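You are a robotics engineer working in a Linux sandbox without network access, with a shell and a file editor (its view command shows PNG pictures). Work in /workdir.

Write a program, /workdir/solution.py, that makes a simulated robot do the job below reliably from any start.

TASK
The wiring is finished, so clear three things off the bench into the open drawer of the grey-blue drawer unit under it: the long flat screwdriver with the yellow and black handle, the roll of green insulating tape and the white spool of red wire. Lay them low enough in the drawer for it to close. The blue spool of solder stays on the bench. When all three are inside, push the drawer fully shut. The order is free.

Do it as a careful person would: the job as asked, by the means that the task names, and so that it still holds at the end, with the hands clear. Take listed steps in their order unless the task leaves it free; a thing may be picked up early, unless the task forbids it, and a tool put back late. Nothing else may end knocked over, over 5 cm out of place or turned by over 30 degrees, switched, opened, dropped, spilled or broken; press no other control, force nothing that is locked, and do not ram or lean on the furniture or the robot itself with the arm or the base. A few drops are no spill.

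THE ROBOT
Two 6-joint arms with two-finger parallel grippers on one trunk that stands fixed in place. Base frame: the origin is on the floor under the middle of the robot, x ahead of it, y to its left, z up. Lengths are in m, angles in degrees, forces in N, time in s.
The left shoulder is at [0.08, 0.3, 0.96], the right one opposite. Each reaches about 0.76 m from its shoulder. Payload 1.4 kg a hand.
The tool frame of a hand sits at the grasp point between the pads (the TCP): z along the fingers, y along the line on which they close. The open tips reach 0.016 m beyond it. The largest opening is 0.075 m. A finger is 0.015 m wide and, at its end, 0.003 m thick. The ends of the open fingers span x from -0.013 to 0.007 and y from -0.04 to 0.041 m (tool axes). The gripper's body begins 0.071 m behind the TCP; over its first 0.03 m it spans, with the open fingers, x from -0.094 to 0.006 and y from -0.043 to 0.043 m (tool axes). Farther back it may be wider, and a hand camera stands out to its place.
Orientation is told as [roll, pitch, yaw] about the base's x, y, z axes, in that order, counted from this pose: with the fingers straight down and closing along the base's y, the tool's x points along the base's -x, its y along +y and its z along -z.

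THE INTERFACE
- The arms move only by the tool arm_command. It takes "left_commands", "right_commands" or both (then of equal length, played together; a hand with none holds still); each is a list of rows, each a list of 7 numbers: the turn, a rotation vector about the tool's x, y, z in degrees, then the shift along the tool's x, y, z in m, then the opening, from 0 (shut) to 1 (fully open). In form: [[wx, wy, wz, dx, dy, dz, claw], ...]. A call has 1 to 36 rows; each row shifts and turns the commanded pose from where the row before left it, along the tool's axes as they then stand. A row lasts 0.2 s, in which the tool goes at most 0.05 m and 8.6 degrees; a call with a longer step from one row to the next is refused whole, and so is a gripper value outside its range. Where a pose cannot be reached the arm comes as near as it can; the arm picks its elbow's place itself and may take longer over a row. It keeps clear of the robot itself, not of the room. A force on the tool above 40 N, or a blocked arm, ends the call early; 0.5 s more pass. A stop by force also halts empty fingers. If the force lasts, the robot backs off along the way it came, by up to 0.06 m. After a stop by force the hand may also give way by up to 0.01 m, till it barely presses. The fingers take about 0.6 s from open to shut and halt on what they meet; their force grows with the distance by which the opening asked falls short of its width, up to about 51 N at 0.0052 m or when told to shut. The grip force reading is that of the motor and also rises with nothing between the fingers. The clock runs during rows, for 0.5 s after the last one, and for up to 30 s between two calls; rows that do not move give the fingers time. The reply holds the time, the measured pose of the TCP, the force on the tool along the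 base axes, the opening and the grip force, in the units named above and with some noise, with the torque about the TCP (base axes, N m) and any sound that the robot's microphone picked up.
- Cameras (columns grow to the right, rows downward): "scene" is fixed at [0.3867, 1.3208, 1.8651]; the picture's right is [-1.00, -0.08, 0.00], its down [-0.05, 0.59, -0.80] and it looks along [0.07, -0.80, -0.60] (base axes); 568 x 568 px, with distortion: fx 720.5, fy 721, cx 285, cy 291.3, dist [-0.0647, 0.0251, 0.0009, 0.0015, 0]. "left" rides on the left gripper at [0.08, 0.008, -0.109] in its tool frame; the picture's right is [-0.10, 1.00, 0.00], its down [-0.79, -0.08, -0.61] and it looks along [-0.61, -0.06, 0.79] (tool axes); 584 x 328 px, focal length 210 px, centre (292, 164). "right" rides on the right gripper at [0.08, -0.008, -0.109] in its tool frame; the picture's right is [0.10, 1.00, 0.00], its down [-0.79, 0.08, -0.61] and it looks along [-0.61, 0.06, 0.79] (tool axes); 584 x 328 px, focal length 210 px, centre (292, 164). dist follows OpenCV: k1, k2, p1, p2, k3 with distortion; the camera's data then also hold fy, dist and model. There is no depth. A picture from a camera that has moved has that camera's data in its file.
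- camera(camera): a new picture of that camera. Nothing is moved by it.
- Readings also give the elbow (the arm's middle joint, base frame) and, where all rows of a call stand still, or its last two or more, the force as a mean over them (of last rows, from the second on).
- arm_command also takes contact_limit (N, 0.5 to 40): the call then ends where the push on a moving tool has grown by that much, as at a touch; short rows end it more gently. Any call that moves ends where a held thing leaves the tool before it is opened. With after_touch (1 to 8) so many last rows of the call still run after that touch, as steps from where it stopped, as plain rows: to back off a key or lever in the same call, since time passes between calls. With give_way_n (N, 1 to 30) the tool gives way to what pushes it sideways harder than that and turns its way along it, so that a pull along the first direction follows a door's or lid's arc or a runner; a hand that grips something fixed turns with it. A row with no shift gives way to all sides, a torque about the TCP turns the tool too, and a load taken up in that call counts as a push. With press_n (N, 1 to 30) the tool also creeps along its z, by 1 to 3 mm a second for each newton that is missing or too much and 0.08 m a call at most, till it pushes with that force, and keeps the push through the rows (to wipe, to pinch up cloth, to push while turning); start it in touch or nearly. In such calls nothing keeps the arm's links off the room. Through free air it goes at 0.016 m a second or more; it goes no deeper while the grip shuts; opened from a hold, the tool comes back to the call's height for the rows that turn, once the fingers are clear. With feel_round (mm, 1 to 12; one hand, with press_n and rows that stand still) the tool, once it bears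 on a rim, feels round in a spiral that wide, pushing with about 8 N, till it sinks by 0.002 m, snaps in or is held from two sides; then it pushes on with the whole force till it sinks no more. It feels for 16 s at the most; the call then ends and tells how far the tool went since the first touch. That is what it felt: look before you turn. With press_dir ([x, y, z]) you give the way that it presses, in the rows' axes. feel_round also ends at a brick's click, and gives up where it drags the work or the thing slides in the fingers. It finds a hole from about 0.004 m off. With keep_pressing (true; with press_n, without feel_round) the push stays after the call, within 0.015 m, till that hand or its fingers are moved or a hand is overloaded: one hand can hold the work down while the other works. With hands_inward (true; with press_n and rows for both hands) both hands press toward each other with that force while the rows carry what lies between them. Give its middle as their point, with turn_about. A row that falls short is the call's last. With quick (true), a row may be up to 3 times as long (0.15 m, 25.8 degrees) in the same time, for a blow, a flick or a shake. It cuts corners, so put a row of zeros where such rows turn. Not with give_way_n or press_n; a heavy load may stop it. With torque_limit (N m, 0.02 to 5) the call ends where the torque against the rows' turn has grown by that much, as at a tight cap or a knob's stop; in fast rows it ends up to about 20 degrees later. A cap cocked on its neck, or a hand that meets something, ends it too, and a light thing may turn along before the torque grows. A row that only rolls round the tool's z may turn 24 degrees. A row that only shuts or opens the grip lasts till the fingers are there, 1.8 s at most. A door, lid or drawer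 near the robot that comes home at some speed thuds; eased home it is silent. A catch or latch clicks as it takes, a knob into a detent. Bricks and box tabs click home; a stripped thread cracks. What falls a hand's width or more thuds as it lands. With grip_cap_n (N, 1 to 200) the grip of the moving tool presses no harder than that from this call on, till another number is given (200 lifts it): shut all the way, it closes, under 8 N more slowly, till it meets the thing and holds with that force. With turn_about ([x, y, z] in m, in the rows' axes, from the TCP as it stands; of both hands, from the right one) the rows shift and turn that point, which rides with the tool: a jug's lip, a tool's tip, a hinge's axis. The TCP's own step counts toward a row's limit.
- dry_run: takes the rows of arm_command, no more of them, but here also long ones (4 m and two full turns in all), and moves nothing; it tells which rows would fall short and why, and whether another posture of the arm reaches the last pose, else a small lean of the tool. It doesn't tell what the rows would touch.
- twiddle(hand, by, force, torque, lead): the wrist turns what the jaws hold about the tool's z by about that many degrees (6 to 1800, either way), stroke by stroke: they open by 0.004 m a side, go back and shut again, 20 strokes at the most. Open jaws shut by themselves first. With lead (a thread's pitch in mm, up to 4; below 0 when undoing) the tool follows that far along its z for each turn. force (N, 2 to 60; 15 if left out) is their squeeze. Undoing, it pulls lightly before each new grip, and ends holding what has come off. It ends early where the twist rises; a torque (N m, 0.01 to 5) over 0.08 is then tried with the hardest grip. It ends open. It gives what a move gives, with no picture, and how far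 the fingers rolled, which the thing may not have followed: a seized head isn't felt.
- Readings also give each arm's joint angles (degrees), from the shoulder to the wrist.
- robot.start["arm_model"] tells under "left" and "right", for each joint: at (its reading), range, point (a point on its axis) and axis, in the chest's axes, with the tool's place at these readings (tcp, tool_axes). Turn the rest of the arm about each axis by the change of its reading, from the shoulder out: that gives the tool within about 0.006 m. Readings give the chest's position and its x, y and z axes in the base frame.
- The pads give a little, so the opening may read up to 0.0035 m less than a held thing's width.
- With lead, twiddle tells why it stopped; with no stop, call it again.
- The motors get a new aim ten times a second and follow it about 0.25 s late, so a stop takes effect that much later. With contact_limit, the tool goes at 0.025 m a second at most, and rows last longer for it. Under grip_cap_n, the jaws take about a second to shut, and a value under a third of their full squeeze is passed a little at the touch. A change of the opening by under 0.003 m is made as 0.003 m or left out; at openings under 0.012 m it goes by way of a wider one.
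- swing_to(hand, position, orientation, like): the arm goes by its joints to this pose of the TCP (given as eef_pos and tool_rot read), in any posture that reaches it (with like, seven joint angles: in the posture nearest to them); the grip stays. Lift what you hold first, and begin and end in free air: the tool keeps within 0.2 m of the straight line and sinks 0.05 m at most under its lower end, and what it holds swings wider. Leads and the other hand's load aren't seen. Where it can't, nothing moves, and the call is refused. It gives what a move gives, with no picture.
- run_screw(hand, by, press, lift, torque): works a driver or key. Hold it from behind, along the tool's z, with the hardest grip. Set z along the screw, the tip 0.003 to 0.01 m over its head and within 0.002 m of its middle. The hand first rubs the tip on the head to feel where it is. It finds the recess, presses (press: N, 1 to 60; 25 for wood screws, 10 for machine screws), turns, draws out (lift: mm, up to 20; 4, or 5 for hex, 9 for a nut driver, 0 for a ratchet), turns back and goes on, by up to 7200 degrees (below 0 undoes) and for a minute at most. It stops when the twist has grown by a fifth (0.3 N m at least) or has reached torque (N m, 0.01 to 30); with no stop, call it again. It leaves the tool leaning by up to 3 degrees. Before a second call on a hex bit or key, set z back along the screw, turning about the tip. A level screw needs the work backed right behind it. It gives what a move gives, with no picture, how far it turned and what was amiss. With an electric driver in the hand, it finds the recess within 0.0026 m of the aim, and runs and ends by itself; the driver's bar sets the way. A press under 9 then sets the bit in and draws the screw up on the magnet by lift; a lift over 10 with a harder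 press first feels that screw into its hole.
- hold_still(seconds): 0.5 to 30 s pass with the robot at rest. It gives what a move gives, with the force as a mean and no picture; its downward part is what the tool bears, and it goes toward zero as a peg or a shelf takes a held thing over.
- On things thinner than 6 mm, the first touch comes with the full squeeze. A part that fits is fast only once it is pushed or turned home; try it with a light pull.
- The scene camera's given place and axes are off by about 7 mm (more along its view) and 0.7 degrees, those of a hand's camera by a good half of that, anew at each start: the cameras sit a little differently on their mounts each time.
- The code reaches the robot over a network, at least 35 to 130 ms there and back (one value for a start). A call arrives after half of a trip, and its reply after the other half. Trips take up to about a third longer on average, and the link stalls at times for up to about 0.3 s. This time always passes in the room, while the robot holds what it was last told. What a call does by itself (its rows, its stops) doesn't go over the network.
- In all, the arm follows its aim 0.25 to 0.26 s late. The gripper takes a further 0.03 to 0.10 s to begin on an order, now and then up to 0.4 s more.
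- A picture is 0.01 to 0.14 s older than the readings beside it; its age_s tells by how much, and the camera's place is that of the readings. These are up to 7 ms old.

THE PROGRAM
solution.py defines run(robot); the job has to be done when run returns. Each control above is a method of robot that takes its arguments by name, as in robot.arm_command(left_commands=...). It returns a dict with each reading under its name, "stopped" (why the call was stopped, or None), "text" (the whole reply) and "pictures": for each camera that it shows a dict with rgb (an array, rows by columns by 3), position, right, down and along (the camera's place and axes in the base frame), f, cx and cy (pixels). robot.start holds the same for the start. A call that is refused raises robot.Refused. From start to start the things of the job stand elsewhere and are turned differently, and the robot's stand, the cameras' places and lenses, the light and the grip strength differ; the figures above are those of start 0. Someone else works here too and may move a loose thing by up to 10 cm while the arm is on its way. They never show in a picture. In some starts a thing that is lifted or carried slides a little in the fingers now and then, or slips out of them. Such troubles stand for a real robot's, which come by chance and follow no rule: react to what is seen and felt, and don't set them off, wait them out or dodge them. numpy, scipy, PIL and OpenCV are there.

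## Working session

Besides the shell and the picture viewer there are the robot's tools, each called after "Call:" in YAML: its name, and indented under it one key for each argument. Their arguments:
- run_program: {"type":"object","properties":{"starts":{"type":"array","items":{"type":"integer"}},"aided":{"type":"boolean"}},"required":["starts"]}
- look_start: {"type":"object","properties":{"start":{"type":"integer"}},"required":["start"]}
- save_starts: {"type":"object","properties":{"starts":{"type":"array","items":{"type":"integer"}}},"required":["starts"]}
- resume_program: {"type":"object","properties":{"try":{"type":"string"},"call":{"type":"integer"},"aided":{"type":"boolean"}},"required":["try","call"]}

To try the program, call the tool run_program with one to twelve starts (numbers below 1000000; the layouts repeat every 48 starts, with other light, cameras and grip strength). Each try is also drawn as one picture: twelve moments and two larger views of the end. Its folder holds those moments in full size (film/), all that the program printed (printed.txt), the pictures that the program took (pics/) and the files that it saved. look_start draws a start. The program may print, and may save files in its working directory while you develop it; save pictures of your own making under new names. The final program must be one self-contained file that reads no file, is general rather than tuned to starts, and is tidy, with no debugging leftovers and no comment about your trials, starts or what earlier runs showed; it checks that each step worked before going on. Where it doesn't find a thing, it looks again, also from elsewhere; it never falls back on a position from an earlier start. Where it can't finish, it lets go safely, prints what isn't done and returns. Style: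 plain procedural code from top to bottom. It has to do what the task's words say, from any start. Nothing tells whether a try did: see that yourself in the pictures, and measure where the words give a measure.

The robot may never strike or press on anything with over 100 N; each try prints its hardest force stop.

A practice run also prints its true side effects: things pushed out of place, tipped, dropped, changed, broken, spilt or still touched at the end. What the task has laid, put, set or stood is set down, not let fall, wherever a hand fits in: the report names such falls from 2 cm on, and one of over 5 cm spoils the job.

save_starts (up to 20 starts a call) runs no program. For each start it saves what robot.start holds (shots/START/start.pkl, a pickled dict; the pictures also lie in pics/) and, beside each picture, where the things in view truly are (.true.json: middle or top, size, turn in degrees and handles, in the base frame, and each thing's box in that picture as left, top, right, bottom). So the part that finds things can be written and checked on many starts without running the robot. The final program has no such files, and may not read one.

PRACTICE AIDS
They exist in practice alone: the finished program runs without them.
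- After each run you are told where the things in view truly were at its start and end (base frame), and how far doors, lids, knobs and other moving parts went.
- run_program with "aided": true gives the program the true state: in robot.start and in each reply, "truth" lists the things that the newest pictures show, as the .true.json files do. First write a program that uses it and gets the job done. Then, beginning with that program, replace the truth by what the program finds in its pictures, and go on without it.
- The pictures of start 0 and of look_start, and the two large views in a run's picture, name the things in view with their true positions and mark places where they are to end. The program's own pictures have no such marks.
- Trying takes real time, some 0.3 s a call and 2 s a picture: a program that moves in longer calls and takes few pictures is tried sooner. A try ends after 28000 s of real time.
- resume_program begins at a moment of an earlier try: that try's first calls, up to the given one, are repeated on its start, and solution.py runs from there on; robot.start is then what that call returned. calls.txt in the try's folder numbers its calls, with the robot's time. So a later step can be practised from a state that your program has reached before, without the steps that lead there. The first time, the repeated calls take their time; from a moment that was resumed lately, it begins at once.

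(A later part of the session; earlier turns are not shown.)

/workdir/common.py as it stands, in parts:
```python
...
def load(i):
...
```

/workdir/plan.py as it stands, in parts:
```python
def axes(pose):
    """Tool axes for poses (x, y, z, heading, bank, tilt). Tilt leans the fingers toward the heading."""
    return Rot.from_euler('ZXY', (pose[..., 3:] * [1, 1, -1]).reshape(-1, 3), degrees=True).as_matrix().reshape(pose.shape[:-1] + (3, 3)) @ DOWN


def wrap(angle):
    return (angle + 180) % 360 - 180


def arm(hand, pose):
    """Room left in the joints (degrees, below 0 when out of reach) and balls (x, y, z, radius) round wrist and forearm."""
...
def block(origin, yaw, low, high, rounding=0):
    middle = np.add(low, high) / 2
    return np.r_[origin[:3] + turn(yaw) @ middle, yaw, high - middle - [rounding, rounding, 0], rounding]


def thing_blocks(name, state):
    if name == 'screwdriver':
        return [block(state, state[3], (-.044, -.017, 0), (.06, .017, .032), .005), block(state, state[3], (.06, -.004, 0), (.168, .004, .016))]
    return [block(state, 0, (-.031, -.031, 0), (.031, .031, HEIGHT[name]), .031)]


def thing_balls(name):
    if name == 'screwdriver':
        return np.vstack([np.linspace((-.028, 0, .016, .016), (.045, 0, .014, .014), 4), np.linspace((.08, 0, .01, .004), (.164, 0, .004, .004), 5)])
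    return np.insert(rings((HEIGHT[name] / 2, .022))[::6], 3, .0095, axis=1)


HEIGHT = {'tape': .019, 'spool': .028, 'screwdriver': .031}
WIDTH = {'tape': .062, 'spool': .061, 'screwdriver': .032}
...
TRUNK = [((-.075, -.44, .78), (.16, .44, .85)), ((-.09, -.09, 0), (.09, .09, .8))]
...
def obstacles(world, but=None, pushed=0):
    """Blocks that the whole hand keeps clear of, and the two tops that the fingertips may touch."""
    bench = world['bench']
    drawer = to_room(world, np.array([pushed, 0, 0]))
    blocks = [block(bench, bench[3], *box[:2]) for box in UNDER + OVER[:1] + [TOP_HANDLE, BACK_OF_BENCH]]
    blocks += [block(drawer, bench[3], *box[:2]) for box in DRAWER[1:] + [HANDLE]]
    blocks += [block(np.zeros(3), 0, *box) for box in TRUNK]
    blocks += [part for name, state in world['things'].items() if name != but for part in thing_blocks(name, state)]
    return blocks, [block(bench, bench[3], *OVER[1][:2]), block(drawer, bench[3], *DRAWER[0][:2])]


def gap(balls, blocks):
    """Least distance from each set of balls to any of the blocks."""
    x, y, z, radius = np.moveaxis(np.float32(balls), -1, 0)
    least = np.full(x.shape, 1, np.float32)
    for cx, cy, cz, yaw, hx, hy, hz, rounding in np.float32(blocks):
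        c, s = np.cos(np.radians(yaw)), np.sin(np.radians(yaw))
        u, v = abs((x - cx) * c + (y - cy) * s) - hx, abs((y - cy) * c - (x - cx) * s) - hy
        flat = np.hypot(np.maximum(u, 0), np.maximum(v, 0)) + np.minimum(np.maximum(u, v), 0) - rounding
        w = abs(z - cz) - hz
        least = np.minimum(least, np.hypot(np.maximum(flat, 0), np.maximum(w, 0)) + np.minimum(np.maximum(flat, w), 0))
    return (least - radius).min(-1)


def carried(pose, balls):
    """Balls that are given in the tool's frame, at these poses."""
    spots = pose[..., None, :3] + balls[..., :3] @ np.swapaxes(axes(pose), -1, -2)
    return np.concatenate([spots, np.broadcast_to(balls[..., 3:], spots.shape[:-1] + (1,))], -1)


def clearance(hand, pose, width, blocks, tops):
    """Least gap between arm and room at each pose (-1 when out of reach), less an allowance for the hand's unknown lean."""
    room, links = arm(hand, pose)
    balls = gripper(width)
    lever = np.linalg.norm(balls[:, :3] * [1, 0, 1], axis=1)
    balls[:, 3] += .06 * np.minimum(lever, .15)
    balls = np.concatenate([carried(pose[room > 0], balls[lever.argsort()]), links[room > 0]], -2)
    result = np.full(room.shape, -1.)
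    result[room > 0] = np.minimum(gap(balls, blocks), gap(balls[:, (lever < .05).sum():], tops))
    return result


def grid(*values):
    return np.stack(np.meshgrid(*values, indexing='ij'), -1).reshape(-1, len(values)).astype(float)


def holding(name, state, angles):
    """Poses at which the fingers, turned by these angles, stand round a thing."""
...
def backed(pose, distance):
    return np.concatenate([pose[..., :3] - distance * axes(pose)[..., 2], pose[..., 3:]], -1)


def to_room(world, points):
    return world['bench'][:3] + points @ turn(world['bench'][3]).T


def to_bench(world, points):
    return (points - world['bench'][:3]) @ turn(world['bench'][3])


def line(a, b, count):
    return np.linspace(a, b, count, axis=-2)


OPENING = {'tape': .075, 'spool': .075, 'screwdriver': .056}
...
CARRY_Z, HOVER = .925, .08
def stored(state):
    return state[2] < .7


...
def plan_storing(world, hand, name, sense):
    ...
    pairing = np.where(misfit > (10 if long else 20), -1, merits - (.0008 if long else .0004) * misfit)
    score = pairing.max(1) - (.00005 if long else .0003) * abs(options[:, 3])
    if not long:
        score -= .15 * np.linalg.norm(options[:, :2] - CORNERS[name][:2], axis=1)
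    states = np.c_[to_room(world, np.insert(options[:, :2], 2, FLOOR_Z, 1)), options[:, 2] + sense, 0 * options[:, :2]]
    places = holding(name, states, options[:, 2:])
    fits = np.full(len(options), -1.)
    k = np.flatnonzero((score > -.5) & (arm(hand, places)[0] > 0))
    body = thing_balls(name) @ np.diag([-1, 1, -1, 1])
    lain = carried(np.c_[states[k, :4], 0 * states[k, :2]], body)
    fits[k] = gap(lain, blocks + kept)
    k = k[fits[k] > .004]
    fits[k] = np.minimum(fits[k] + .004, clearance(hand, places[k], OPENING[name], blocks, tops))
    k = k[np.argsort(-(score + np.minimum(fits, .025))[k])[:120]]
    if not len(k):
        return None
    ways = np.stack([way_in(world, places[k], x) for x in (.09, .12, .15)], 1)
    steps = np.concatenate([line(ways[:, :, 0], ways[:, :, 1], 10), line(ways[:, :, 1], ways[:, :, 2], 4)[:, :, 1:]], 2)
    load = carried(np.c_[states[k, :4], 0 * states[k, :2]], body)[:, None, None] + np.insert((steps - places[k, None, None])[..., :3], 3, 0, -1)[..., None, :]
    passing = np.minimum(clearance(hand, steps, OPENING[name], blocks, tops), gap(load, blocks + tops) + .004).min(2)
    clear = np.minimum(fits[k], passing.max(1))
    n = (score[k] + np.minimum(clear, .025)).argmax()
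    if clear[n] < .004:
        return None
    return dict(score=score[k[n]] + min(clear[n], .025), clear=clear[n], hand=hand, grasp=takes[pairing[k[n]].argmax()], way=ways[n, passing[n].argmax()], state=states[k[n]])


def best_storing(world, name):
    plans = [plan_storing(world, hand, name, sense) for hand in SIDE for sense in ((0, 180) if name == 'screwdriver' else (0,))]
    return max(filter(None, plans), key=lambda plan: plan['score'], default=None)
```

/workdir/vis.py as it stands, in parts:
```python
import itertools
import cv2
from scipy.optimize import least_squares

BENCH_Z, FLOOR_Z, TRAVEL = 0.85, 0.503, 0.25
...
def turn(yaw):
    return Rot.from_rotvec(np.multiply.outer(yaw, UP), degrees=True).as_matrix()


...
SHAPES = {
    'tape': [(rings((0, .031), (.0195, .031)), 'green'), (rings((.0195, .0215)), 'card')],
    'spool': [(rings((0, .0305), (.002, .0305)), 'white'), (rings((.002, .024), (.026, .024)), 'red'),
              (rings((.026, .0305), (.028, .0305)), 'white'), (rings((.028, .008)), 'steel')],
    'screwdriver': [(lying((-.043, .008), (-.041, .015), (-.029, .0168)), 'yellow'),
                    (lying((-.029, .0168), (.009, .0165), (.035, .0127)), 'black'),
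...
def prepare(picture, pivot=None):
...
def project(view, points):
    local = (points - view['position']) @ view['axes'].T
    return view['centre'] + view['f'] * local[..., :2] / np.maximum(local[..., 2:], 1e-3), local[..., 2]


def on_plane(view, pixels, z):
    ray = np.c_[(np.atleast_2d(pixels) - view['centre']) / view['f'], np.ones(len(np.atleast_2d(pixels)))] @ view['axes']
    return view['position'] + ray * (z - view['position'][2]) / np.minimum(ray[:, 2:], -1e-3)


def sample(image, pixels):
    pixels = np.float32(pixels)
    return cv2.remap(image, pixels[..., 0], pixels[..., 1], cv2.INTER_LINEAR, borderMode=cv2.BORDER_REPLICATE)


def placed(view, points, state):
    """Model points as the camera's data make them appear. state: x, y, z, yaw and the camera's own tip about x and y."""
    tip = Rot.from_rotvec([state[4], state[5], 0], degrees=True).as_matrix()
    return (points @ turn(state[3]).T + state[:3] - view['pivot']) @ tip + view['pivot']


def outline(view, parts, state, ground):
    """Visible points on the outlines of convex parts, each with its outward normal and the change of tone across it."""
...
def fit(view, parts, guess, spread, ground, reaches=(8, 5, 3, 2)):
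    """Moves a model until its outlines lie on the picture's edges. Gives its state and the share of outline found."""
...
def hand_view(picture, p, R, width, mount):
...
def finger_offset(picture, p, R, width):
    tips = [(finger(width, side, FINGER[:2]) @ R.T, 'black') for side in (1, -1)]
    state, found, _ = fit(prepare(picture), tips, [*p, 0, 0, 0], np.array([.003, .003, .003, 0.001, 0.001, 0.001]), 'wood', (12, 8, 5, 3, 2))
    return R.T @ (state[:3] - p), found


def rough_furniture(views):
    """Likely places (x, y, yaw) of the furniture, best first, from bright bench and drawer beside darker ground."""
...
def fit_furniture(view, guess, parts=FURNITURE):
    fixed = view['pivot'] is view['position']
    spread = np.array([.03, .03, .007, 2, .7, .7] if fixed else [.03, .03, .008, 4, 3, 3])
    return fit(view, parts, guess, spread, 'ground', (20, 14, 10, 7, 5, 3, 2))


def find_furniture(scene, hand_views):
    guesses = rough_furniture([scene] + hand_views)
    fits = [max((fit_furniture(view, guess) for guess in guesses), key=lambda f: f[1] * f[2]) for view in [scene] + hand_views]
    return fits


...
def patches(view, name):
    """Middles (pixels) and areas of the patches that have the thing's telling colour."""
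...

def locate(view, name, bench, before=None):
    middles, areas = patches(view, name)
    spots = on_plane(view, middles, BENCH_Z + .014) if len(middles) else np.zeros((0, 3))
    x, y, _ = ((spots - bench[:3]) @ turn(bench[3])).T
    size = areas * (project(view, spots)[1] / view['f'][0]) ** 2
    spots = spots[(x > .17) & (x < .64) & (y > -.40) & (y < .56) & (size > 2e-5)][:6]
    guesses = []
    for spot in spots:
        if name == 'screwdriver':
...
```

```bash
cd /workdir; cat > head.py <<'E'
"""Clears the screwdriver, the tape and the spool of wire into the open drawer and pushes the drawer shut."""
import itertools

import cv2
import numpy as np
from scipy.spatial.transform import Rotation as Rot

SIDE = {'left': 1, 'right': -1}
UPPER, FORE, LINK5, HAND, OFFSET = 0.264, 0.2523, 0.0738, 0.1665, 0.0435
DOWN, UP = np.diag([-1., 1, -1]), np.array([0, 0, 1.])


def base(hand):
    return np.array([.06, .3 * SIDE[hand], .96])

E
python - <<'E'
s=open('vis.py').read()
s=s.replace("import itertools\nimport cv2\nfrom scipy.optimize import least_squares\n","")
a=s.index("def find_furniture");b=s.index("HUES =");s=s[:a]+s[b:]
a=s.index("def locate(");s=s[:a]+'''def locate(view, name, bench, level, before=None):
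    """The state of a thing that lies on the bench or in the drawer (as level says), and how well it matches."""
    middles, areas = patches(view, name)
    spots = on_plane(view, middles, level + .014)
    x, y, _ = ((spots - bench[:3]) @ turn(bench[3])).T
    there = (x > .17) & (x < .64) & (y > -.40) & (y < .56) if level == BENCH_Z else (x > 0) & (x < .4) & (abs(y) < .23)
    guesses = [] if before is None else [before]
    for spot in spots[there & (areas * (project(view, spots)[1] / view['f'][0]) ** 2 > 2e-5)][:6]:
        if name == 'screwdriver':
            yaws = np.arange(0, 360, 6)
            ways = turn(yaws)[:, :, 0]
            grip = project(view, spot + ways[:, None] * np.linspace(.025, .06, 8)[:, None])[0]
            k = (sample(view['tones'], grip)[..., 0] + sample(view['hidden'], grip)).sum(1).argmin()
            guesses += [np.r_[(spot + .038 * ways[k])[:2], level, yaws[k], 0, 0],
                        np.r_[(spot + .047 * ways[k])[:2], level, yaws[k] - 180, 0, 0]]
        else:
            away = (spot - view['position'])[:2]
            guesses.append(np.r_[spot[:2] + away / np.linalg.norm(away) * (.018 if name == 'spool' else 0), level, 0, 0, 0])
    fixed = view['pivot'] is view['position']
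    spread = np.array([.03, .03, .001, 15, .01, .01] if fixed else [.03, .03, .004 if name == 'screwdriver' else .007, 15, 3, 3])
    best = None, 0
    for guess in guesses:
        guess = np.r_[guess[:2], level, guess[3:]]
        parts = SHAPES[name]
        if name == 'screwdriver' and (view['position'] - guess[:3]) @ turn(guess[3])[:, 0] < 0:
            parts = parts[::-1]
        reach = np.clip(.012 * view['f'][0] / np.linalg.norm(guess[:3] - view['position']), 4, 14)
        state, found, count = fit(view, parts, guess, spread, 'wood' if level == BENCH_Z else 'pale', np.geomspace(reach, 2, 6).round())
        if found * min(count / 50, 1) > best[1]:
            best = state, found * min(count / 50, 1)
    return best
'''
s=s.replace("""    ray = np.c_[(np.atleast_2d(pixels) - view['centre']) / view['f'], np.ones(len(np.atleast_2d(pixels)))] @ view['axes']""","""    ray = np.insert((pixels - view['centre']) / view['f'], 2, 1, 1) @ view['axes']""")
open('vis.py','w').write(s)
E
cat > act.py <<'E'


def plan_pull(world, name):
    """A way to slide a far thing nearer with the shut fingertips on its top: hand, first and last pose, or None."""
    state, best = world['things'][name], None
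    blocks, tops = obstacles(world, name)
    for hand in SIDE:
        toward = np.degrees(np.arctan2(*(state[:3] - base(hand))[1::-1]))
        spots = state[:3] + [0, 0, HEIGHT[name]] + (
            np.outer([-.01, .015, .045], turn(state[3])[:, 0]) + .008 * turn(toward)[:, 0] if name == 'screwdriver'
            else np.outer([.027] if name == 'tape' else [.012, 0], turn(toward)[:, 0]))
        options = grid(np.arange(len(spots)), [1, -1], np.arange(30, 73, 3), np.arange(-45, 46, 15), np.arange(.03, .15, .02))
        first = np.c_[spots[options[:, 0].astype(int)], toward + 90 * options[:, 1], -options[:, 1] * options[:, 2], 0 * options[:, 0]]
        first = backed(first, .015)
        shift = -options[:, 4:] * turn(toward + options[:, 3])[:, :, 0]
        last = first + np.c_[shift, 0 * shift]
        ends = to_bench(world, state[:3] + shift)
        body = lain(name, state) + np.insert(line(0 * shift, shift, 5), 3, 0, -1)[:, :, None]
        clear = np.minimum(clearance(hand, np.stack([first + [0, 0, .025, 0, 0, 0], first, last], 1), 0, blocks, tops).min(1) + .01,
                           gap(body[:, 1:], blocks).min(1))
        far = np.linalg.norm((state[:3] + shift - base(hand))[:, :2], axis=1)
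        score = (np.minimum(clear, .02) - .4 * np.maximum(far, .57) - .05 * options[:, 4] - .0002 * options[:, 2]
                 + .001 * np.minimum(arm(hand, first)[0], 8) - .0001 * abs(options[:, 3]))
        score[(clear < .002) | (ends[:, 0] < .31) | (ends[:, 1] < -.27)] = -1
        k = score.argmax()
        if score[k] > (best['score'] if best else -1):
            best = dict(score=score[k], hand=hand, first=first[k], last=last[k])
    return best


def plan_push(world):
    """Hand, first and last pose for pushing the drawer's front with the shut fingertips, beside its handle."""
    best, yaw = None, world['bench'][3]
    options = grid([-.15, -.13, .13, .15], [-90, -60, 60, 90], np.arange(10, 61, 10), np.arange(40, 71, 10))
    side = np.sign(options[:, 1])
    ends = [backed(np.c_[to_room(world, np.c_[x + 0 * side, options[:, 0], .545 + 0 * side]), yaw + options[:, 1], -side * lean,
                         lean * np.cos(np.radians(options[:, 1]))], .016)
            for x, lean in ((.0405, options[:, 2]), (.0405 + TRAVEL, options[:, 3]))]
    for hand in SIDE:
        clear = np.full(len(options), 1.)
        for share in (0, .5, 1):
            pose = ends[0] + share * (ends[1] - ends[0])
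            clear = np.minimum(clear, clearance(hand, pose, 0, [], sum(obstacles(world, pushed=share * TRAVEL), [])))
        start = ends[0] - np.r_[.03 * turn(yaw)[:, 0], 0, 0, 0]
        above = start + [0, 0, CARRY_Z - .545, 0, 0, 0]
        clear = np.minimum(clear, clearance(hand, line(above, start, 9), 0, *obstacles(world)).min(1))
        room = arm(hand, line(ends[0], ends[1] + np.r_[.04 * turn(yaw)[:, 0], 0, 0, 0], 5))[0].min(1)
        score = np.where(room > 0, np.minimum(clear, .025) + .0005 * np.minimum(room, 20) - .00005 * abs(options[:, 3] - options[:, 2]), -1)
        k = score.argmax()
        if clear[k] > 0 and score[k] > (best['score'] if best else -1):
            best = dict(score=score[k], clear=clear[k], hand=hand, above=above[k], start=start[k], first=ends[0][k], last=ends[1][k])
    return best


def reading(world, hand):
    rotation = Rot.from_euler('xyz', world['reply'][hand + '_tool_rot'], degrees=True)
    return np.r_[world['reply'][hand + '_eef_pos'], rotation.as_euler('ZXY', degrees=True) * [1, 1, -1]]


def move(robot, world, hand, goal, opening=None, step=.03, **options):
    """Moves the hand's aim straight to a pose. False if the call was stopped."""
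    start = world['aim'][hand]
    if opening is not None:
        world['claw'][hand] = opening / .075
    count = int(max(np.linalg.norm((goal - start)[:3]) / step, abs(goal - start)[3:].sum() / 7)) + 1
    poses = line(start, goal, count + 1)
    R = axes(poses)
    rows = np.c_[Rot.from_matrix(R[:-1].transpose(0, 2, 1) @ R[1:]).as_rotvec(degrees=True),
                 np.einsum('nij,ni->nj', R[:-1], np.diff(poses[:, :3], axis=0)), np.full(count, world['claw'][hand])]
    for k in range(0, count, 36):
        world['reply'] = robot.arm_command(**{hand + '_commands': rows[k:k + 36].tolist()}, **options)
        if world['reply']['stopped']:
            world['aim'][hand] = reading(world, hand)
            return False
    world['aim'][hand] = np.array(goal, float)
    return True


def lag(world, hand):
    """How far the hand rests short of its aim."""
    return (world['aim'][hand] - reading(world, hand)) * [1, 1, 1, 0, 0, 0]


def reach(robot, world, hand, goal, step=.015, tolerance=.003):
    """Moves until the reading itself is at the goal."""
    for _ in range(3):
        if not move(robot, world, hand, goal + np.clip(lag(world, hand), -.02, .02), step=step):
            return False
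        if np.linalg.norm((goal - reading(world, hand))[:3]) < tolerance:
            break
    return True


def set_fingers(robot, world, hand, opening, **options):
    world['claw'][hand] = opening / .075
    world['reply'] = robot.arm_command(**{hand + '_commands': [[0, 0, 0, 0, 0, 0, opening / .075]] * 3}, **options)


def raised(pose, height):
    return pose + [0, 0, height, 0, 0, 0]


def travel(robot, world, hand, goal, opening=None):
    """Moves between poses above the level of the bench, swinging round the shoulder."""
    start = world['aim'][hand]
    spans = np.array([start[:2], goal[:2]]) - base(hand)[:2]
    bearings, radii = np.arctan2(spans[:, 1], spans[:, 0]), np.linalg.norm(spans, axis=1)
    if abs(bearings[1] - bearings[0]) > .8:
        half = (start + goal) / 2
        half[:2] = base(hand)[:2] + radii.mean() * np.array([np.cos(bearings.mean()), np.sin(bearings.mean())])
        move(robot, world, hand, half, opening)
    return move(robot, world, hand, goal, opening)


def park(robot, world, hand):
    side = SIDE[hand]
    travel(robot, world, hand, np.r_[base(hand) + [.12, .26 * side, .03], 65 * side, 0, 0], 0)


def look(robot, world, hand):
    """A picture from a hand, with the camera's place corrected by where the fingertips show in it."""
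    picture = robot.camera(camera=hand)['pictures'][hand]
    pose, width = reading(world, hand), world['reply'][hand + '_width']
    mount, found = finger_offset(picture, pose[:3], axes(pose), width)
    found *= 1 if width > .05 else .9
    if found > world['mount'][hand][1]:
        world['mount'][hand] = mount, found
    return hand_view(picture, pose[:3], axes(pose), width, world['mount'][hand][0])


def note_things(world, views, names):
    """Updates where things lie on the bench. Gives the names of those that were seen."""
    seen = []
    for name in names:
        state, found = max((locate(view, name, world['bench'], BENCH_Z, world['things'].get(name)) for view in views), key=lambda f: f[1])
        if found > .55:
            world['things'][name] = state
            seen.append(name)
    return seen


def on_bench(world):
    return [name for name in SHAPES if name not in world['things'] or not stored(world['things'][name])]


def survey(robot, world):
    """Finds the furniture and the things."""
    near, wide = [], []
    for hand, side in SIDE.items():
        travel(robot, world, hand, np.array([.42, .22 * side, 1.10, -12 * side, 0, 25]), 0)
        wide.append(look(robot, world, hand))
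        travel(robot, world, hand, np.array([.30, .17 * side, .97, -25 * side, 0, 0]))
        near.append(look(robot, world, hand))
        park(robot, world, hand)
    scene = prepare(robot.camera(camera='scene')['pictures']['scene'])
    guesses = rough_furniture([scene] + near)
    fits = [max((fit_furniture(view, guess) for guess in guesses), key=lambda f: f[1] * f[2]) for view in near]
    weights = np.array([(found * count) ** 2 * (found > .5) for _, found, count in fits])
    if not weights.any():
        return False
    middle = np.average([state[:3] + .15 * turn(state[3])[:, 0] for state, _, _ in fits], 0, weights) * [1, 1, 0]
    yaw = np.average([state[3] for state, _, _ in fits], 0, weights)
    state, found, _ = fit_furniture(scene, np.r_[middle - .15 * turn(yaw)[:, 0], yaw, 0, 0])
    if found > .35 and abs(state[3] - yaw) < 8:
        yaw = state[3]
    world['bench'] = np.r_[middle - .15 * turn(yaw)[:, 0], yaw, 0, 0]
    note_things(world, [scene] + near + wide, SHAPES)
    return True


def shifted(name, a, b):
    """How far a thing has moved, a turn of the screwdriver counted in."""
    return np.linalg.norm((a - b)[:2]) + (.0015 * abs(wrap(a[3] - b[3])) if name == 'screwdriver' else 0)


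def pull_nearer(robot, world, name, plan):
    hand, planned = plan['hand'], world['things'][name]
    back = (plan['last'] - plan['first']) / np.linalg.norm(plan['last'] - plan['first'])
    travel(robot, world, hand, raised(plan['first'] + .07 * back, .07), 0)
    if name not in note_things(world, [look(robot, world, hand)], on_bench(world)):
        del world['things'][name]
        return
    if shifted(name, world['things'][name], planned) > .012:
        return
    for height in (.025, 0):
        first = plan['first'] + np.r_[(world['things'][name] - planned)[:3], 0, 0, 0]
        if height:
            reach(robot, world, hand, raised(first, height))
            if name not in note_things(world, [look(robot, world, hand)], [name]) or shifted(name, world['things'][name], planned) > .025:
                break
        else:
            move(robot, world, hand, raised(first + lag(world, hand) * [1, 1, 0, 0, 0, 0], -.02), step=.006)
            move(robot, world, hand, world['aim'][hand] + plan['last'] - plan['first'], step=.008)
            world['things'][name] = world['things'][name] + plan['last'] - plan['first']
            move(robot, world, hand, raised(world['aim'][hand], .05), step=.012)
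    move(robot, world, hand, raised(world['aim'][hand] + .05 * back, .045))
    if name not in note_things(world, [look(robot, world, hand)], on_bench(world)):
        del world['things'][name]


def holds(world, hand, name):
    return WIDTH[name] - .012 < world['reply'][hand + '_width'] < WIDTH[name] + .009


def take(robot, world, name, plan):
    """Closes in on a thing by sight and grips it. False if it has moved or the grip missed."""
    hand, planned, angles = plan['hand'], world['things'][name], plan['grasp'][3:]
    travel(robot, world, hand, raised(backed(plan['grasp'], HOVER), .02), OPENING[name])
    for distance in (.035, 0, 0, None):
        if name not in note_things(world, [look(robot, world, hand)], on_bench(world) if distance else [name]):
            if distance == .035:
                del world['things'][name]
                return False
            break
        state = world['things'][name]
        if shifted(name, state, planned) > (.02 if distance else .035):
            move(robot, world, hand, backed(world['aim'][hand], 0 if distance else HOVER))
            return False
        goal = holding(name, state, angles + [wrap(state[3] - planned[3]) * (name == 'screwdriver'), 0, 0])
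        miss = (goal - reading(world, hand))[:3] @ axes(goal)
        if distance is None or np.all(abs(miss) < [.004, .003, .004]):
            break
        reach(robot, world, hand, backed(goal, distance), .01, .003 if distance else 1)
    set_fingers(robot, world, hand, 0, grip_cap_n=25)
    if holds(world, hand, name):
        return True
    set_fingers(robot, world, hand, OPENING[name])
    move(robot, world, hand, backed(world['aim'][hand], HOVER))
    return False


def store(robot, world, name, plan):
    hand, way = plan['hand'], plan['way']
    lifted = raised(backed(world['aim'][hand], .02), .035)
    edge = way[0] + np.r_[.19 * turn(world['bench'][3])[:, 0], 0, 0, 0]
    edge[3:] = (lifted[3:] + edge[3:]) / 2
    for pose, step in ((lifted, .012), (edge, .02), (way[0], .02), (way[1], .025), (way[2], .015)):
        if not move(robot, world, hand, pose, step=step) or not holds(world, hand, name):
            return False
        if pose is lifted or pose is edge:
            look(robot, world, hand)
    reach(robot, world, hand, way[2])
    look(robot, world, hand)
    move(robot, world, hand, raised(way[3] + lag(world, hand), -.015), step=.006)
    look(robot, world, hand)
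    set_fingers(robot, world, hand, OPENING[name])
    for pose in way[2], way[1]:
        move(robot, world, hand, pose, step=.015)
    world['things'][name] = plan['state']
    state, found = locate(look(robot, world, hand), name, world['bench'], FLOOR_Z, plan['state'])
    if found > .45:
        world['things'][name] = state
    move(robot, world, hand, way[0])
    return True


def shut_drawer(robot, world):
    plan = plan_push(world)
    hand = plan['hand']
    travel(robot, world, hand, plan['above'], 0)
    move(robot, world, hand, plan['start'])
    reach(robot, world, hand, plan['start'])
    look(robot, world, hand)
    sag = lag(world, hand) * [0, 0, 1, 0, 0, 0]
    ahead = np.r_[turn(world['bench'][3])[:, 0], 0, 0, 0]
    move(robot, world, hand, plan['first'] + sag, step=.008)
    move(robot, world, hand, plan['last'] + sag, step=.012)
    for k in range(1, 5):
        move(robot, world, hand, plan['last'] + sag + .01 * k * ahead, step=.005)
    look(robot, world, hand)
    move(robot, world, hand, plan['start'])
    look(robot, world, hand)
    move(robot, world, hand, plan['above'])
    park(robot, world, hand)


def run(robot):
    world = dict(reply=robot.start, things={}, claw=dict.fromkeys(SIDE, 1), mount=dict.fromkeys(SIDE, (np.zeros(3), .4)))
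    world['aim'] = {hand: reading(world, hand) for hand in SIDE}
    for hand in SIDE:
        move(robot, world, hand, raised(world['aim'][hand], .1))
    survey(robot, world)
    busy = None
    for _ in range(16):
        left = [name for name in on_bench(world) if name in world['things']]
        if not left:
            break
        plans = {name: best_storing(world, name) for name in left}
        ready = [name for name in left if plans[name] and plans[name]['score'] > .021]
        pulls = {} if ready else {name: plan_pull(world, name) for name in left}
        if ready:
            name = max(ready, key=lambda name: plans[name]['score'])
            plan = plans[name]
        else:
            name = max((name for name in left if pulls[name]), key=lambda name: pulls[name]['score'])
            plan = pulls[name]
        if busy not in (None, plan['hand']):
            park(robot, world, busy)
        busy = plan['hand']
        if not ready:
            pull_nearer(robot, world, name, plan)
        elif take(robot, world, name, plan):
            store(robot, world, name, plan)
    park(robot, world, busy)
    shut_drawer(robot, world)
E
python - <<'E'
s=open('plan.py').read()
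s=s.replace("def thing_balls(name):","def lain(name, state):\n    \"\"\"Balls that cover a thing in these states.\"\"\"\n    return carried(state * [1, 1, 1, 1, 0, 0], thing_balls(name) * [-1, 1, -1, 1])\n\n\ndef thing_balls(name):")
s=s.replace("""    body = thing_balls(name) @ np.diag([-1, 1, -1, 1])
    lain = carried(np.c_[states[k, :4], 0 * states[k, :2]], body)
    fits[k] = gap(lain, blocks + kept)""","""    fits[k] = gap(lain(name, states[k]), blocks + kept)""")
s=s.replace("carried(np.c_[states[k, :4], 0 * states[k, :2]], body)[:, None, None]","lain(name, states[k])[:, None, None]")
s=s.replace("""    result[room > 0] = np.minimum(gap(balls, blocks), gap(""","""    result[room > 0] = np.minimum(gap(balls, blocks), gap(""")
s=s.replace("np.insert((steps - places[k, None, None])[..., :3], 3, 0, -1)","np.insert((steps - places[k, None, None])[..., :3], 3, 0, -1)")
s=s.replace("for cx, cy, cz, yaw, hx, hy, hz, rounding in np.float32(blocks):","for cx, cy, cz, yaw, hx, hy, hz, rounding in np.float32(blocks):")
open('plan.py','w').write(s)
E
cat > harness.py <<'E'


# ---------------- development harness
import pickle, time, traceback
_L=[];_T=[];_depth=[0];_W=[None];_truth={}
_N={'tape':'insulating tape','spool':'spool of red wire','screwdriver':'flat screwdriver'}
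def _f(x):
    if isinstance(x,np.ndarray):
        if x.shape==(6,): return '['+' '.join(f'{v:.3f}' for v in x[:3])+' '+' '.join(f'{v:.0f}' for v in x[3:])+']'
        return str(x.round(3).tolist()) if x.size<7 else f'<{x.shape}>'
    if isinstance(x,dict): return '' if 'aim' in x else 'view' if 'tones' in x else '{'+' '.join(f'{k}:{_f(v)}' for k,v in x.items())+'}'
    if isinstance(x,(float,np.floating)): return f'{x:.3f}'
    if isinstance(x,(list,tuple)): return '('+','.join(_f(v) for v in x[:5])+')'
    return '' if isinstance(x,_Proxy) else str(x)
def _log(s): _T.append('  '*_depth[0]+s)
class _Proxy:
    def __init__(s,r): s._r=r;s.start=r.start;s.Refused=r.Refused;s.n=0
    def __getattr__(s,name):
        def call(**kw):
            r=getattr(s._r,name)(**kw);s.n+=1
            for t in r.get('truth') or []: _truth[t['name']]=t
            if name=='camera':
                c=kw['camera'];_L.append((f'{len(_L)} {_stack[-1]}',c,dict(pictures=r['pictures'],truth=r.get('truth') or [],reading={k:v for k,v in _W[0]['reply'].items() if k not in('pictures','text')})));_log(f'#{s.n} picture {len(_L)-1} {c}')
            elif name!='dry_run':
                h=kw.get('hand') or ('left' if 'left_commands' in kw else 'right');s.last=(h,r)
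                extra=[l for l in r['text'].split('\n') if not l.startswith(('time_s','left_','right_','chest')) and 'joints allow' not in l]
                if extra: _log(f'#{s.n} >> {extra}')
            return r
        return call
_stack=['run']
def _wrap(name,quiet=False):
    g=globals()[name]
    def w(*a,**k):
        for x in a:
            if isinstance(x,dict) and 'aim' in x: _W[0]=x
        if not quiet: _log(f'{name} '+' '.join(filter(None,map(_f,a))));_depth[0]+=1;_stack.append(name+' '+' '.join(x for x in a if isinstance(x,str)))
        t=time.process_time()
        try: r=g(*a,**k)
        finally:
            if not quiet: _depth[0]-=1;_stack.pop()
        if name in('move','set_fingers'):
            W,h=a[1],a[2];rp=W['reply'];d=reading(W,h)-W['aim'][h]
            _log(f"#{a[0].n} t{rp['time_s']} {h[0]} {name[:4]} {_f(W['aim'][h])} off {(d[:3]*1000).round().astype(int).tolist()} {d[3:].round().astype(int).tolist()} F{np.round(rp[h+'_force']).astype(int).tolist()} w{rp[h+'_width']*1000:.1f} g{rp[h+'_grasp_force']:.0f} elb{rp[h+'_joint angles'][3]:.0f}"+('' if r in(True,None) else ' STOPPED'))
        elif name=='locate':
            tr=_truth.get(_N[a[1]]);e=''
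            if tr and r[0] is not None:
                c=np.array(tr['handles'][0] if 'handles' in tr else tr['centre']);c[2]=tr['foot_top_z'][0];e=f" err {((r[0][:3]-c)*1000).round().astype(int).tolist()}"+(f" {wrap(r[0][3]-tr['yaw']):.0f}" if 'handles' in tr else '')+(f" tilt{tr['tilt']}" if tr['tilt'] else '')
            if r[1]>.3: _log(f'see {a[1]} {_f(r)}{e}')
        elif quiet: _log(f'{name} '+' '.join(x for x in a if isinstance(x,str))+f' -> {_f(r)} ({time.process_time()-t:.1f}s)')
        else: _log(f'-> {_f(r)}')
        return r
    globals()[name]=w
for _n in ('move','set_fingers','locate','best_storing','plan_pull','plan_push'): _wrap(_n,True)
for _n in ('survey','take','store','pull_nearer','shut_drawer','park','search','check_drawer','withdraw'):
    if _n in globals(): _wrap(_n)
_run=run
def run(robot):
    try: _run(_Proxy(robot))
    except Exception: _log(traceback.format_exc());print(traceback.format_exc()[-600:])
    finally:
        if _W[0]: _log('bench '+_f(_W[0].get('bench'))+' mount '+_f(_W[0]['mount']))
        open('trace.txt','w').write('\n'.join(_T)+'\n');pickle.dump(_L,open('log.pkl','wb'))
E
cat > mk.sh <<'E'
cat head.py vis.py plan.py act.py > main.py; cat main.py harness.py > solution.py
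E
sh mk.sh
cat > dv.py <<'E'
from common import *
import glob,time
exec(open('main.py').read())
N={'tape':'insulating tape','spool':'spool of red wire','screwdriver':'flat screwdriver'}
def logs(pat='runs/009_start*'):
    for f in sorted(glob.glob(pat)):
        try: L=pickle.load(open(f+'/log.pkl','rb'))
        except Exception as e: continue
        s=int(f.split('start')[-1]);_,T0,_,F=load(s%48)
        for t,c,r in L:
            T=dict(T0);T.update({x['name']:x for x in r.get('truth',[])})
            yield s,t,c,r,T,F
def pose(r,h):
    return np.array(r[h+'_eef_pos']),Rot.from_euler('xyz',r[h+'_tool_rot'],degrees=True).as_matrix()@DOWN
def draw(v,parts,st,ground,im=None,k=1,col=(0,255,255)):
    if im is None: im=cv2.resize(v['rgb'][:,:,::-1],None,fx=k,fy=k,interpolation=cv2.INTER_CUBIC)
    P,n,ch=outline(v,parts,st,ground)
    for u in project(v,placed(v,P,st))[0]: cv2.circle(im,tuple(int(x) for x in ((u+.5)*k-.5).round()),1,col,-1)
    return im
def true_world(s):
    d,T,B,F=load(s%48);b=np.r_[F[0],np.degrees(np.arctan2(F[1][1,0],F[1][0,0])),0,0]
    th={}
    for n in N:
        tr=T[N[n]];c0=np.array(tr['handles'][0] if 'handles' in tr else tr['centre']);th[n]=np.r_[c0[:2],.85,tr['yaw'],0,0]
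    return dict(bench=b,things=th)
E
cat > p3.py <<'E'
from dv import *
np.set_printoptions(suppress=True,precision=2,linewidth=200)
for s in (0,1,6,9,15,30,42,10,41):
    w=true_world(s)
    if s in(1,15,30,10,41):
      for n in N:
        p=plan_pull(w,n);print(s,n,p and (p['hand'],round(p['score'],3),p['first'],(p['last']-p['first'])[:2]))
    w['things']={};t=time.time();p=plan_push(w);print(s,'push',p and (p['hand'],round(p['clear'],3),p['first'],p['last']),round(time.time()-t,1))
E
python p3.py
```

```text
0 push ('right', np.float64(0.006), array([  0.31,  -0.17,   0.56, -60.  ,  10.  ,   5.  ]), array([  0.55,  -0.17,   0.55, -60.  ,  50.  ,  25.  ])) 0.1
1 tape ('left', np.float64(-0.208), array([  0.43,   0.59,   0.88, 127.75, -30.  ,   0.  ]), array([-0.02, -0.02]))
1 spool ('left', np.float64(-0.238), array([  0.77,   0.38,   0.88, -83.42,  63.  ,   0.  ]), array([-0.12, -0.05]))
1 screwdriver ('left', np.float64(-0.208), array([  0.62,   0.4 ,   0.89, 101.39, -30.  ,   0.  ]), array([-0.03, -0.01]))
1 push None 0.1
6 push None 0.1
9 push None 0.1
15 tape ('left', np.float64(-0.232), array([  0.73,   0.05,   0.88,  69.55, -63.  ,   0.  ]), array([-0.13, -0.02]))
15 spool ('right', np.float64(-0.208), array([  0.51,  -0.32,   0.89,  87.8 , -30.  ,   0.  ]), array([-0.03,  0.  ]))
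15 screwdriver ('right', np.float64(-0.208), array([  0.52,  -0.05,   0.89, 117.6 , -30.  ,   0.  ]), array([-0.03, -0.01]))
15 push ('left', np.float64(0.017), array([  0.4 ,   0.25,   0.55,  15.  , -60.  ,  30.  ]), array([  0.57,   0.08,   0.55,  15.  , -60.  ,  30.  ])) 0.1
30 tape ('left', np.float64(-0.222), array([  0.76,   0.29,   0.88,  89.09, -60.  ,   0.  ]), array([-0.11,  0.  ]))
30 spool None
30 screwdriver ('right', np.float64(-0.23), array([  0.67,  -0.08,   0.89, 110.99, -45.  ,   0.  ]), array([-0.07, -0.09]))
30 push ('right', np.float64(0.006), array([  0.36,  -0.25,   0.56, -90.  ,  20.  ,   0.  ]), array([  0.61,  -0.25,   0.56, -90.  ,  40.  ,   0.  ])) 0.1
42 push ('left', np.float64(0.017), array([  0.39,   0.11,   0.55, -15.  ,  60.  ,  30.  ]), array([  0.57,   0.28,   0.55, -15.  ,  60.  ,  30.  ])) 0.1
10 tape ('left', np.float64(-0.212), array([  0.71,   0.33,   0.88,  92.91, -42.  ,   0.  ]), array([-0.07, -0.  ]))
10 spool ('right', np.float64(-0.208), array([  0.62,  -0.21,   0.89,  98.85, -30.  ,   0.  ]), array([-0.03, -0.  ]))
10 screwdriver ('right', np.float64(-0.224), array([  0.73,  -0.08,   0.89, 109.17, -60.  ,   0.  ]), array([-0.12, -0.04]))
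10 push ('right', np.float64(0.006), array([  0.31,  -0.22,   0.56, -60.  ,  10.  ,   5.  ]), array([  0.55,  -0.22,   0.55, -60.  ,  50.  ,  25.  ])) 0.1
41 tape None
41 spool None
41 screwdriver ('right', np.float64(-0.247), array([  0.74,  -0.06,   0.89, 109.54, -66.  ,   0.  ]), array([-0.12, -0.04]))
41 push ('right', np.float64(0.006), array([  0.36,  -0.22,   0.56, -60.  ,  20.  ,  10.  ]), array([  0.6 ,  -0.22,   0.55, -60.  ,  50.  ,  25.  ])) 0.1
```

```bash
cd /workdir; cat > p4.py <<'E'
from dv import *
np.set_printoptions(suppress=True,precision=2,linewidth=200)
for s in (9,1,6,30,15):
    w=true_world(s);w['things']={};yaw=w['bench'][3];print(s,w['bench'][:4])
    for hand in SIDE:
      for Y in (-.14,.14):
        o=[]
        for pushed in (0,.125,.25):
            G=grid(np.arange(-120,121,15),np.arange(-70,71,10),np.arange(-10,71,10))
            P=backed(np.c_[np.tile(to_room(w,np.array([.0405+pushed,Y,.54])),(len(G),1)),G+[yaw,0,0]],.016)
            c=clearance(hand,P,0,[],sum(obstacles(w,pushed=pushed),[]));room=arm(hand,P)[0]
            lead=axes(P)[:,:,2]@turn(yaw)[:,0]
            sc=np.minimum(c,.025)+.0005*np.minimum(room,20)+.01*np.minimum(lead,.6);k=sc.argmax()
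            o.append(f'c{c[k]*1000:3.0f} room{room[k]:3.0f} lead{lead[k]:.2f} {G[k]}' if c[k]>-1 else '-')
        print('  ',hand,Y,' | '.join(o))
E
python p4.py
```

```text
9 [ 0.23 -0.12  0.    0.  ]
   left -0.14 c  3 room 11 lead0.17 [  0. -40.  10.] | - | -
   left 0.14 c 22 room 35 lead0.00 [0. 0. 0.] | c 27 room 25 lead0.64 [-120.   40.  -10.] | c 22 room 18 lead0.66 [-120.   50.    0.]
   right -0.14 c 22 room 32 lead0.00 [0. 0. 0.] | c 22 room 22 lead0.62 [-45.  10.  50.] | c 26 room  6 lead0.66 [ 90. -60.  40.]
   right 0.14 c 22 room 32 lead0.00 [0. 0. 0.] | c 29 room 26 lead0.56 [120. -40.   0.] | c 24 room  8 lead0.85 [ 90. -60.  10.]
1 [ 0.32  0.14  0.   45.  ]
   left -0.14 c 34 room 20 lead0.66 [-120.   50.    0.] | c 29 room 23 lead0.56 [-120.   40.    0.] | c 24 room  1 lead0.90 [-60.  60.  40.]
   left 0.14 c 22 room 24 lead0.00 [0. 0. 0.] | c 23 room 16 lead0.84 [ 30. -20.  60.] | c 22 room  1 lead0.85 [ 75. -60.  30.]
   right -0.14 c 25 room 20 lead0.64 [ 75. -40.  40.] | - | -
   right 0.14 c  6 room  5 lead0.52 [15. 30. 40.] | - | -
6 [ 0.28  0.11  0.   45.  ]
   left -0.14 c 30 room 20 lead0.68 [-105.   50.   10.] | c 30 room 20 lead0.68 [-105.   50.   10.] | c 24 room  7 lead0.85 [-90.  60.  10.]
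   left 0.14 c 24 room 32 lead-0.17 [  0.  10. -10.] | c 20 room 23 lead0.84 [15.  0. 60.] | c 17 room  2 lead0.88 [ 45. -50.  60.]
   right -0.14 c 25 room 23 lead0.64 [ 75. -40.  40.] | c 27 room 12 lead0.72 [-90.  50.  20.] | -
   right 0.14 c  8 room 16 lead0.37 [30. 30. 40.] | - | -
30 [ 0.33 -0.12  0.    0.  ]
   left -0.14 c  6 room  5 lead0.49 [-45. -20.  60.] | - | -
   left 0.14 c 26 room 21 lead0.46 [-120.   40.   10.] | c 27 room 22 lead0.64 [-120.   40.  -10.] | c 26 room  5 lead0.65 [-120.   60.   10.]
   right -0.14 c 22 room 18 lead0.62 [-45.  10.  50.] | c 26 room 18 lead0.56 [ 90. -40.  30.] | c 26 room 11 lead0.78 [105. -60.  10.]
   right 0.14 c 25 room 27 lead0.46 [120. -40.  10.] | c 29 room 22 lead0.56 [120. -40.   0.] | c -2 room  1 lead0.70 [105. -60.  20.]
15 [  0.29   0.18   0.   -45.  ]
   left -0.14 c 22 room 38 lead0.00 [0. 0. 0.] | c 22 room 24 lead0.54 [-75.  30.  40.] | c 22 room 10 lead0.85 [-75.  60.  30.]
   left 0.14 c 27 room 23 lead0.64 [120. -40. -10.] | c 25 room 20 lead0.79 [-45.  30.  60.] | c 24 room  8 lead0.85 [ 90. -60.  10.]
   right -0.14 c 24 room 25 lead-0.21 [ 15.  10. -10.] | c 20 room 19 lead0.62 [15.  0. 40.] | c 26 room 18 lead0.78 [105. -60.  10.]
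   right 0.14 - | c  2 room  2 lead-0.03 [120. -40.  50.] | -
```

```bash
cd /workdir; python - <<'E'
s=open('act.py').read()
a=s.index("def plan_push");b=s.index("def reading(")
s=s[:a]+'''def plan_push(world):
    """Hand and poses for pushing the drawer's front with the shut fingertips, beside its handle."""
    best, yaw = None, world['bench'][3]
    options = grid([-.14, .14], [-120, -105, -90, -75, 75, 90, 105, 120], [0, 15, 30, 45], [0, 15, 30], [45, 55, 65], [0, 15, 30])
    y, heading = options[:, :2].T
    first, last = (backed(np.c_[to_room(world, np.c_[.0405 + x + 0 * y, y, .542 + 0 * y]), yaw + heading, -np.sign(heading) * bank, tilt], .016)
                   for x, (bank, tilt) in ((0, options[:, 2:4].T), (TRAVEL, options[:, 4:].T)))
    start = first - np.r_[.035 * turn(yaw)[:, 0], 0, 0, 0]
    above = raised(start, CARRY_Z - .55)
    for hand in SIDE:
        clear = clearance(hand, line(above, start, 9), 0, *obstacles(world)).min(1)
        for share in np.linspace(0, 1, 5):
            blocks, tops = obstacles(world, pushed=share * TRAVEL)
            clear = np.minimum(clear, clearance(hand, first + share * (last - first), 0, blocks[-2:], blocks + tops) + .015 * (1 - share))
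        room = arm(hand, line(first, last, 5))[0].min(1)
        score = np.minimum(clear, .02) + .0007 * np.minimum(room, 15) + .01 * (axes(first) + axes(last))[:, :, 2] @ turn(yaw)[:, 0]
        k = score.argmax()
        if clear[k] > 0 and score[k] > (best['score'] if best else -1):
            best = dict(score=score[k], clear=clear[k], room=room[k], hand=hand, above=above[k], start=start[k], first=first[k], last=last[k])
    return best


'''+s[b:]
s=s.replace("[.027] if name == 'tape' else [.012, 0]","[.027] if name == 'tape' else [.012, 0, -.012]")
s=s.replace("np.stack([first + [0, 0, .025, 0, 0, 0], first, last], 1)","np.stack([raised(first + .2 * (last - first), .025), first, last], 1)")
s=s.replace("+ .001 * np.minimum(arm(hand, first)[0], 8)","- .003 * options[:, 0] + .001 * np.minimum(arm(hand, first)[0], 8)")
s=s.replace("reach(robot, world, hand, raised(first, height))","reach(robot, world, hand, raised(first + .015 * back, height))")
s=s.replace("            move(robot, world, hand, raised(first + lag(world, hand) * [1, 1, 0, 0, 0, 0], -.02), step=.006)","            reach(robot, world, hand, raised(first, .008), .008)\n            move(robot, world, hand, raised(world['aim'][hand], -.028), step=.006)")
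open('act.py','w').write(s)
s=open('plan.py').read()
s=s.replace("""    blocks += [block(np.zeros(3), 0, *box) for box in TRUNK]
    blocks += [part for name, state in world['things'].items() if name != but for part in thing_blocks(name, state)]
""","""    blocks += [part for name, state in world['things'].items() if name != but for part in thing_blocks(name, state)]
    blocks += [block(np.zeros(3), 0, *box) for box in TRUNK]
""")
open('plan.py','w').write(s)
E
sh mk.sh; sed -i "s/round(p\['clear'\],3),p\['first'\]/round(p['clear'],3),round(p['room']),p['first']/" p3.py; python p3.py | grep -E 'push|30 sp'
```

```text
0 push ('right', np.float64(0.019), 15, array([  0.31,  -0.16,   0.56,  90.  , -15.  ,   0.  ]), array([  0.55,  -0.17,   0.55,  90.  , -55.  ,  30.  ])) 0.3
1 push ('left', np.float64(0.016), 9, array([  0.43,   0.07,   0.55, -30.  ,  45.  ,  30.  ]), array([  0.61,   0.25,   0.55, -30.  ,  55.  ,  30.  ])) 0.3
6 push ('left', np.float64(0.016), 12, array([  0.39,   0.04,   0.55, -30.  ,  45.  ,  30.  ]), array([  0.57,   0.21,   0.55, -30.  ,  55.  ,  30.  ])) 0.3
9 push ('left', np.float64(0.017), 14, array([  0.27,   0.02,   0.56, -90.  ,   0.  ,   0.  ]), array([  0.5 ,   0.03,   0.55, -90.  ,  55.  ,  30.  ])) 0.3
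15 push ('left', np.float64(0.027), 5, array([  0.41,   0.26,   0.55,  45.  , -45.  ,   0.  ]), array([  0.58,   0.08,   0.55,  45.  , -65.  ,  15.  ])) 0.3
30 spool ('right', np.float64(-0.252), array([  0.79,  -0.25,   0.88,  93.72, -69.  ,   0.  ]), array([-0.13, -0.01]))
30 push ('right', np.float64(0.023), 14, array([  0.36,  -0.26,   0.56,  90.  , -15.  ,  15.  ]), array([  0.6 ,  -0.27,   0.55,  90.  , -55.  ,  30.  ])) 0.3
42 push ('left', np.float64(0.027), 7, array([  0.4 ,   0.1 ,   0.55, -45.  ,  45.  ,   0.  ]), array([  0.57,   0.28,   0.55, -45.  ,  65.  ,  15.  ])) 0.3
10 push ('right', np.float64(0.019), 15, array([  0.31,  -0.21,   0.56,  90.  , -15.  ,   0.  ]), array([  0.55,  -0.22,   0.55,  90.  , -55.  ,  30.  ])) 0.3
41 push ('right', np.float64(0.022), 15, array([  0.36,  -0.21,   0.56, 105.  , -15.  ,   0.  ]), array([  0.6 ,  -0.22,   0.55, 105.  , -55.  ,  15.  ])) 0.3
```

Call:
run_program:
  starts: [0]
  aided: true

```text
start 0: the program ran to its end; ended at 185 s after 135 calls; force stops 0; side effects: none; picture: runs/010_start0/film.png
truly, at the start (base frame, m): flat screwdriver middle [0.577, 0.1, 0.865], turned -115.0 degrees; second drawer inside top [0.548, -0.02, 0.503], turned -90.0 degrees; insulating tape middle [0.621, 0.314, 0.859], turned 124.0 degrees; spool of red wire middle [0.627, -0.232, 0.864], turned -46.0 degrees; second drawer middle [0.491, -0.02, 0.511], slid to 0.25 (shut 0.0, open 0.395); new brass piezo disc middle [0.805, 0.22, 0.85], turned -90.0 degrees
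truly, at the end (base frame, m): flat screwdriver middle [0.391, -0.022, 0.518], turned 110.0 degrees; second drawer inside top [0.544, -0.02, 0.503], turned -90.0 degrees; insulating tape middle [0.426, 0.08, 0.512], turned 40.0 degrees; spool of red wire middle [0.627, -0.232, 0.864], turned -46.0 degrees; second drawer middle [0.487, -0.02, 0.511], slid to 0.2542 (shut 0.0, open 0.395)
truly, parts that move: second drawer slides from 0 (shut) to 395 (open) mm: 250 at the start, 250 to 254.2 on the way, 254.2 at the end; top drawer slides from 0 (shut) to 395 (open) mm: 0 at the start, 0 to 0 on the way, 0 at the end; third drawer slides from 0 (shut) to 395 (open) mm: 0 at the start, 0 to 0 on the way, 0 at the end; bottom drawer slides from 0 (shut) to 395 (open) mm: 0 at the start, 0 to 0 on the way, 0 at the end; amplifier power key slides from 0 (shut) to 1 (open) mm: -0 at the start, -0 to -0 on the way, -0 at the end; amplifier gain knob turns from 0 (shut) to 270 (open) degrees: 0 at the start, 0 to 0 on the way, 0 at the end; glue gun trigger turns from 0 (shut) to 24 (open) degrees: -0 at the start, -0 to -0 on the way, -0 at the end
```

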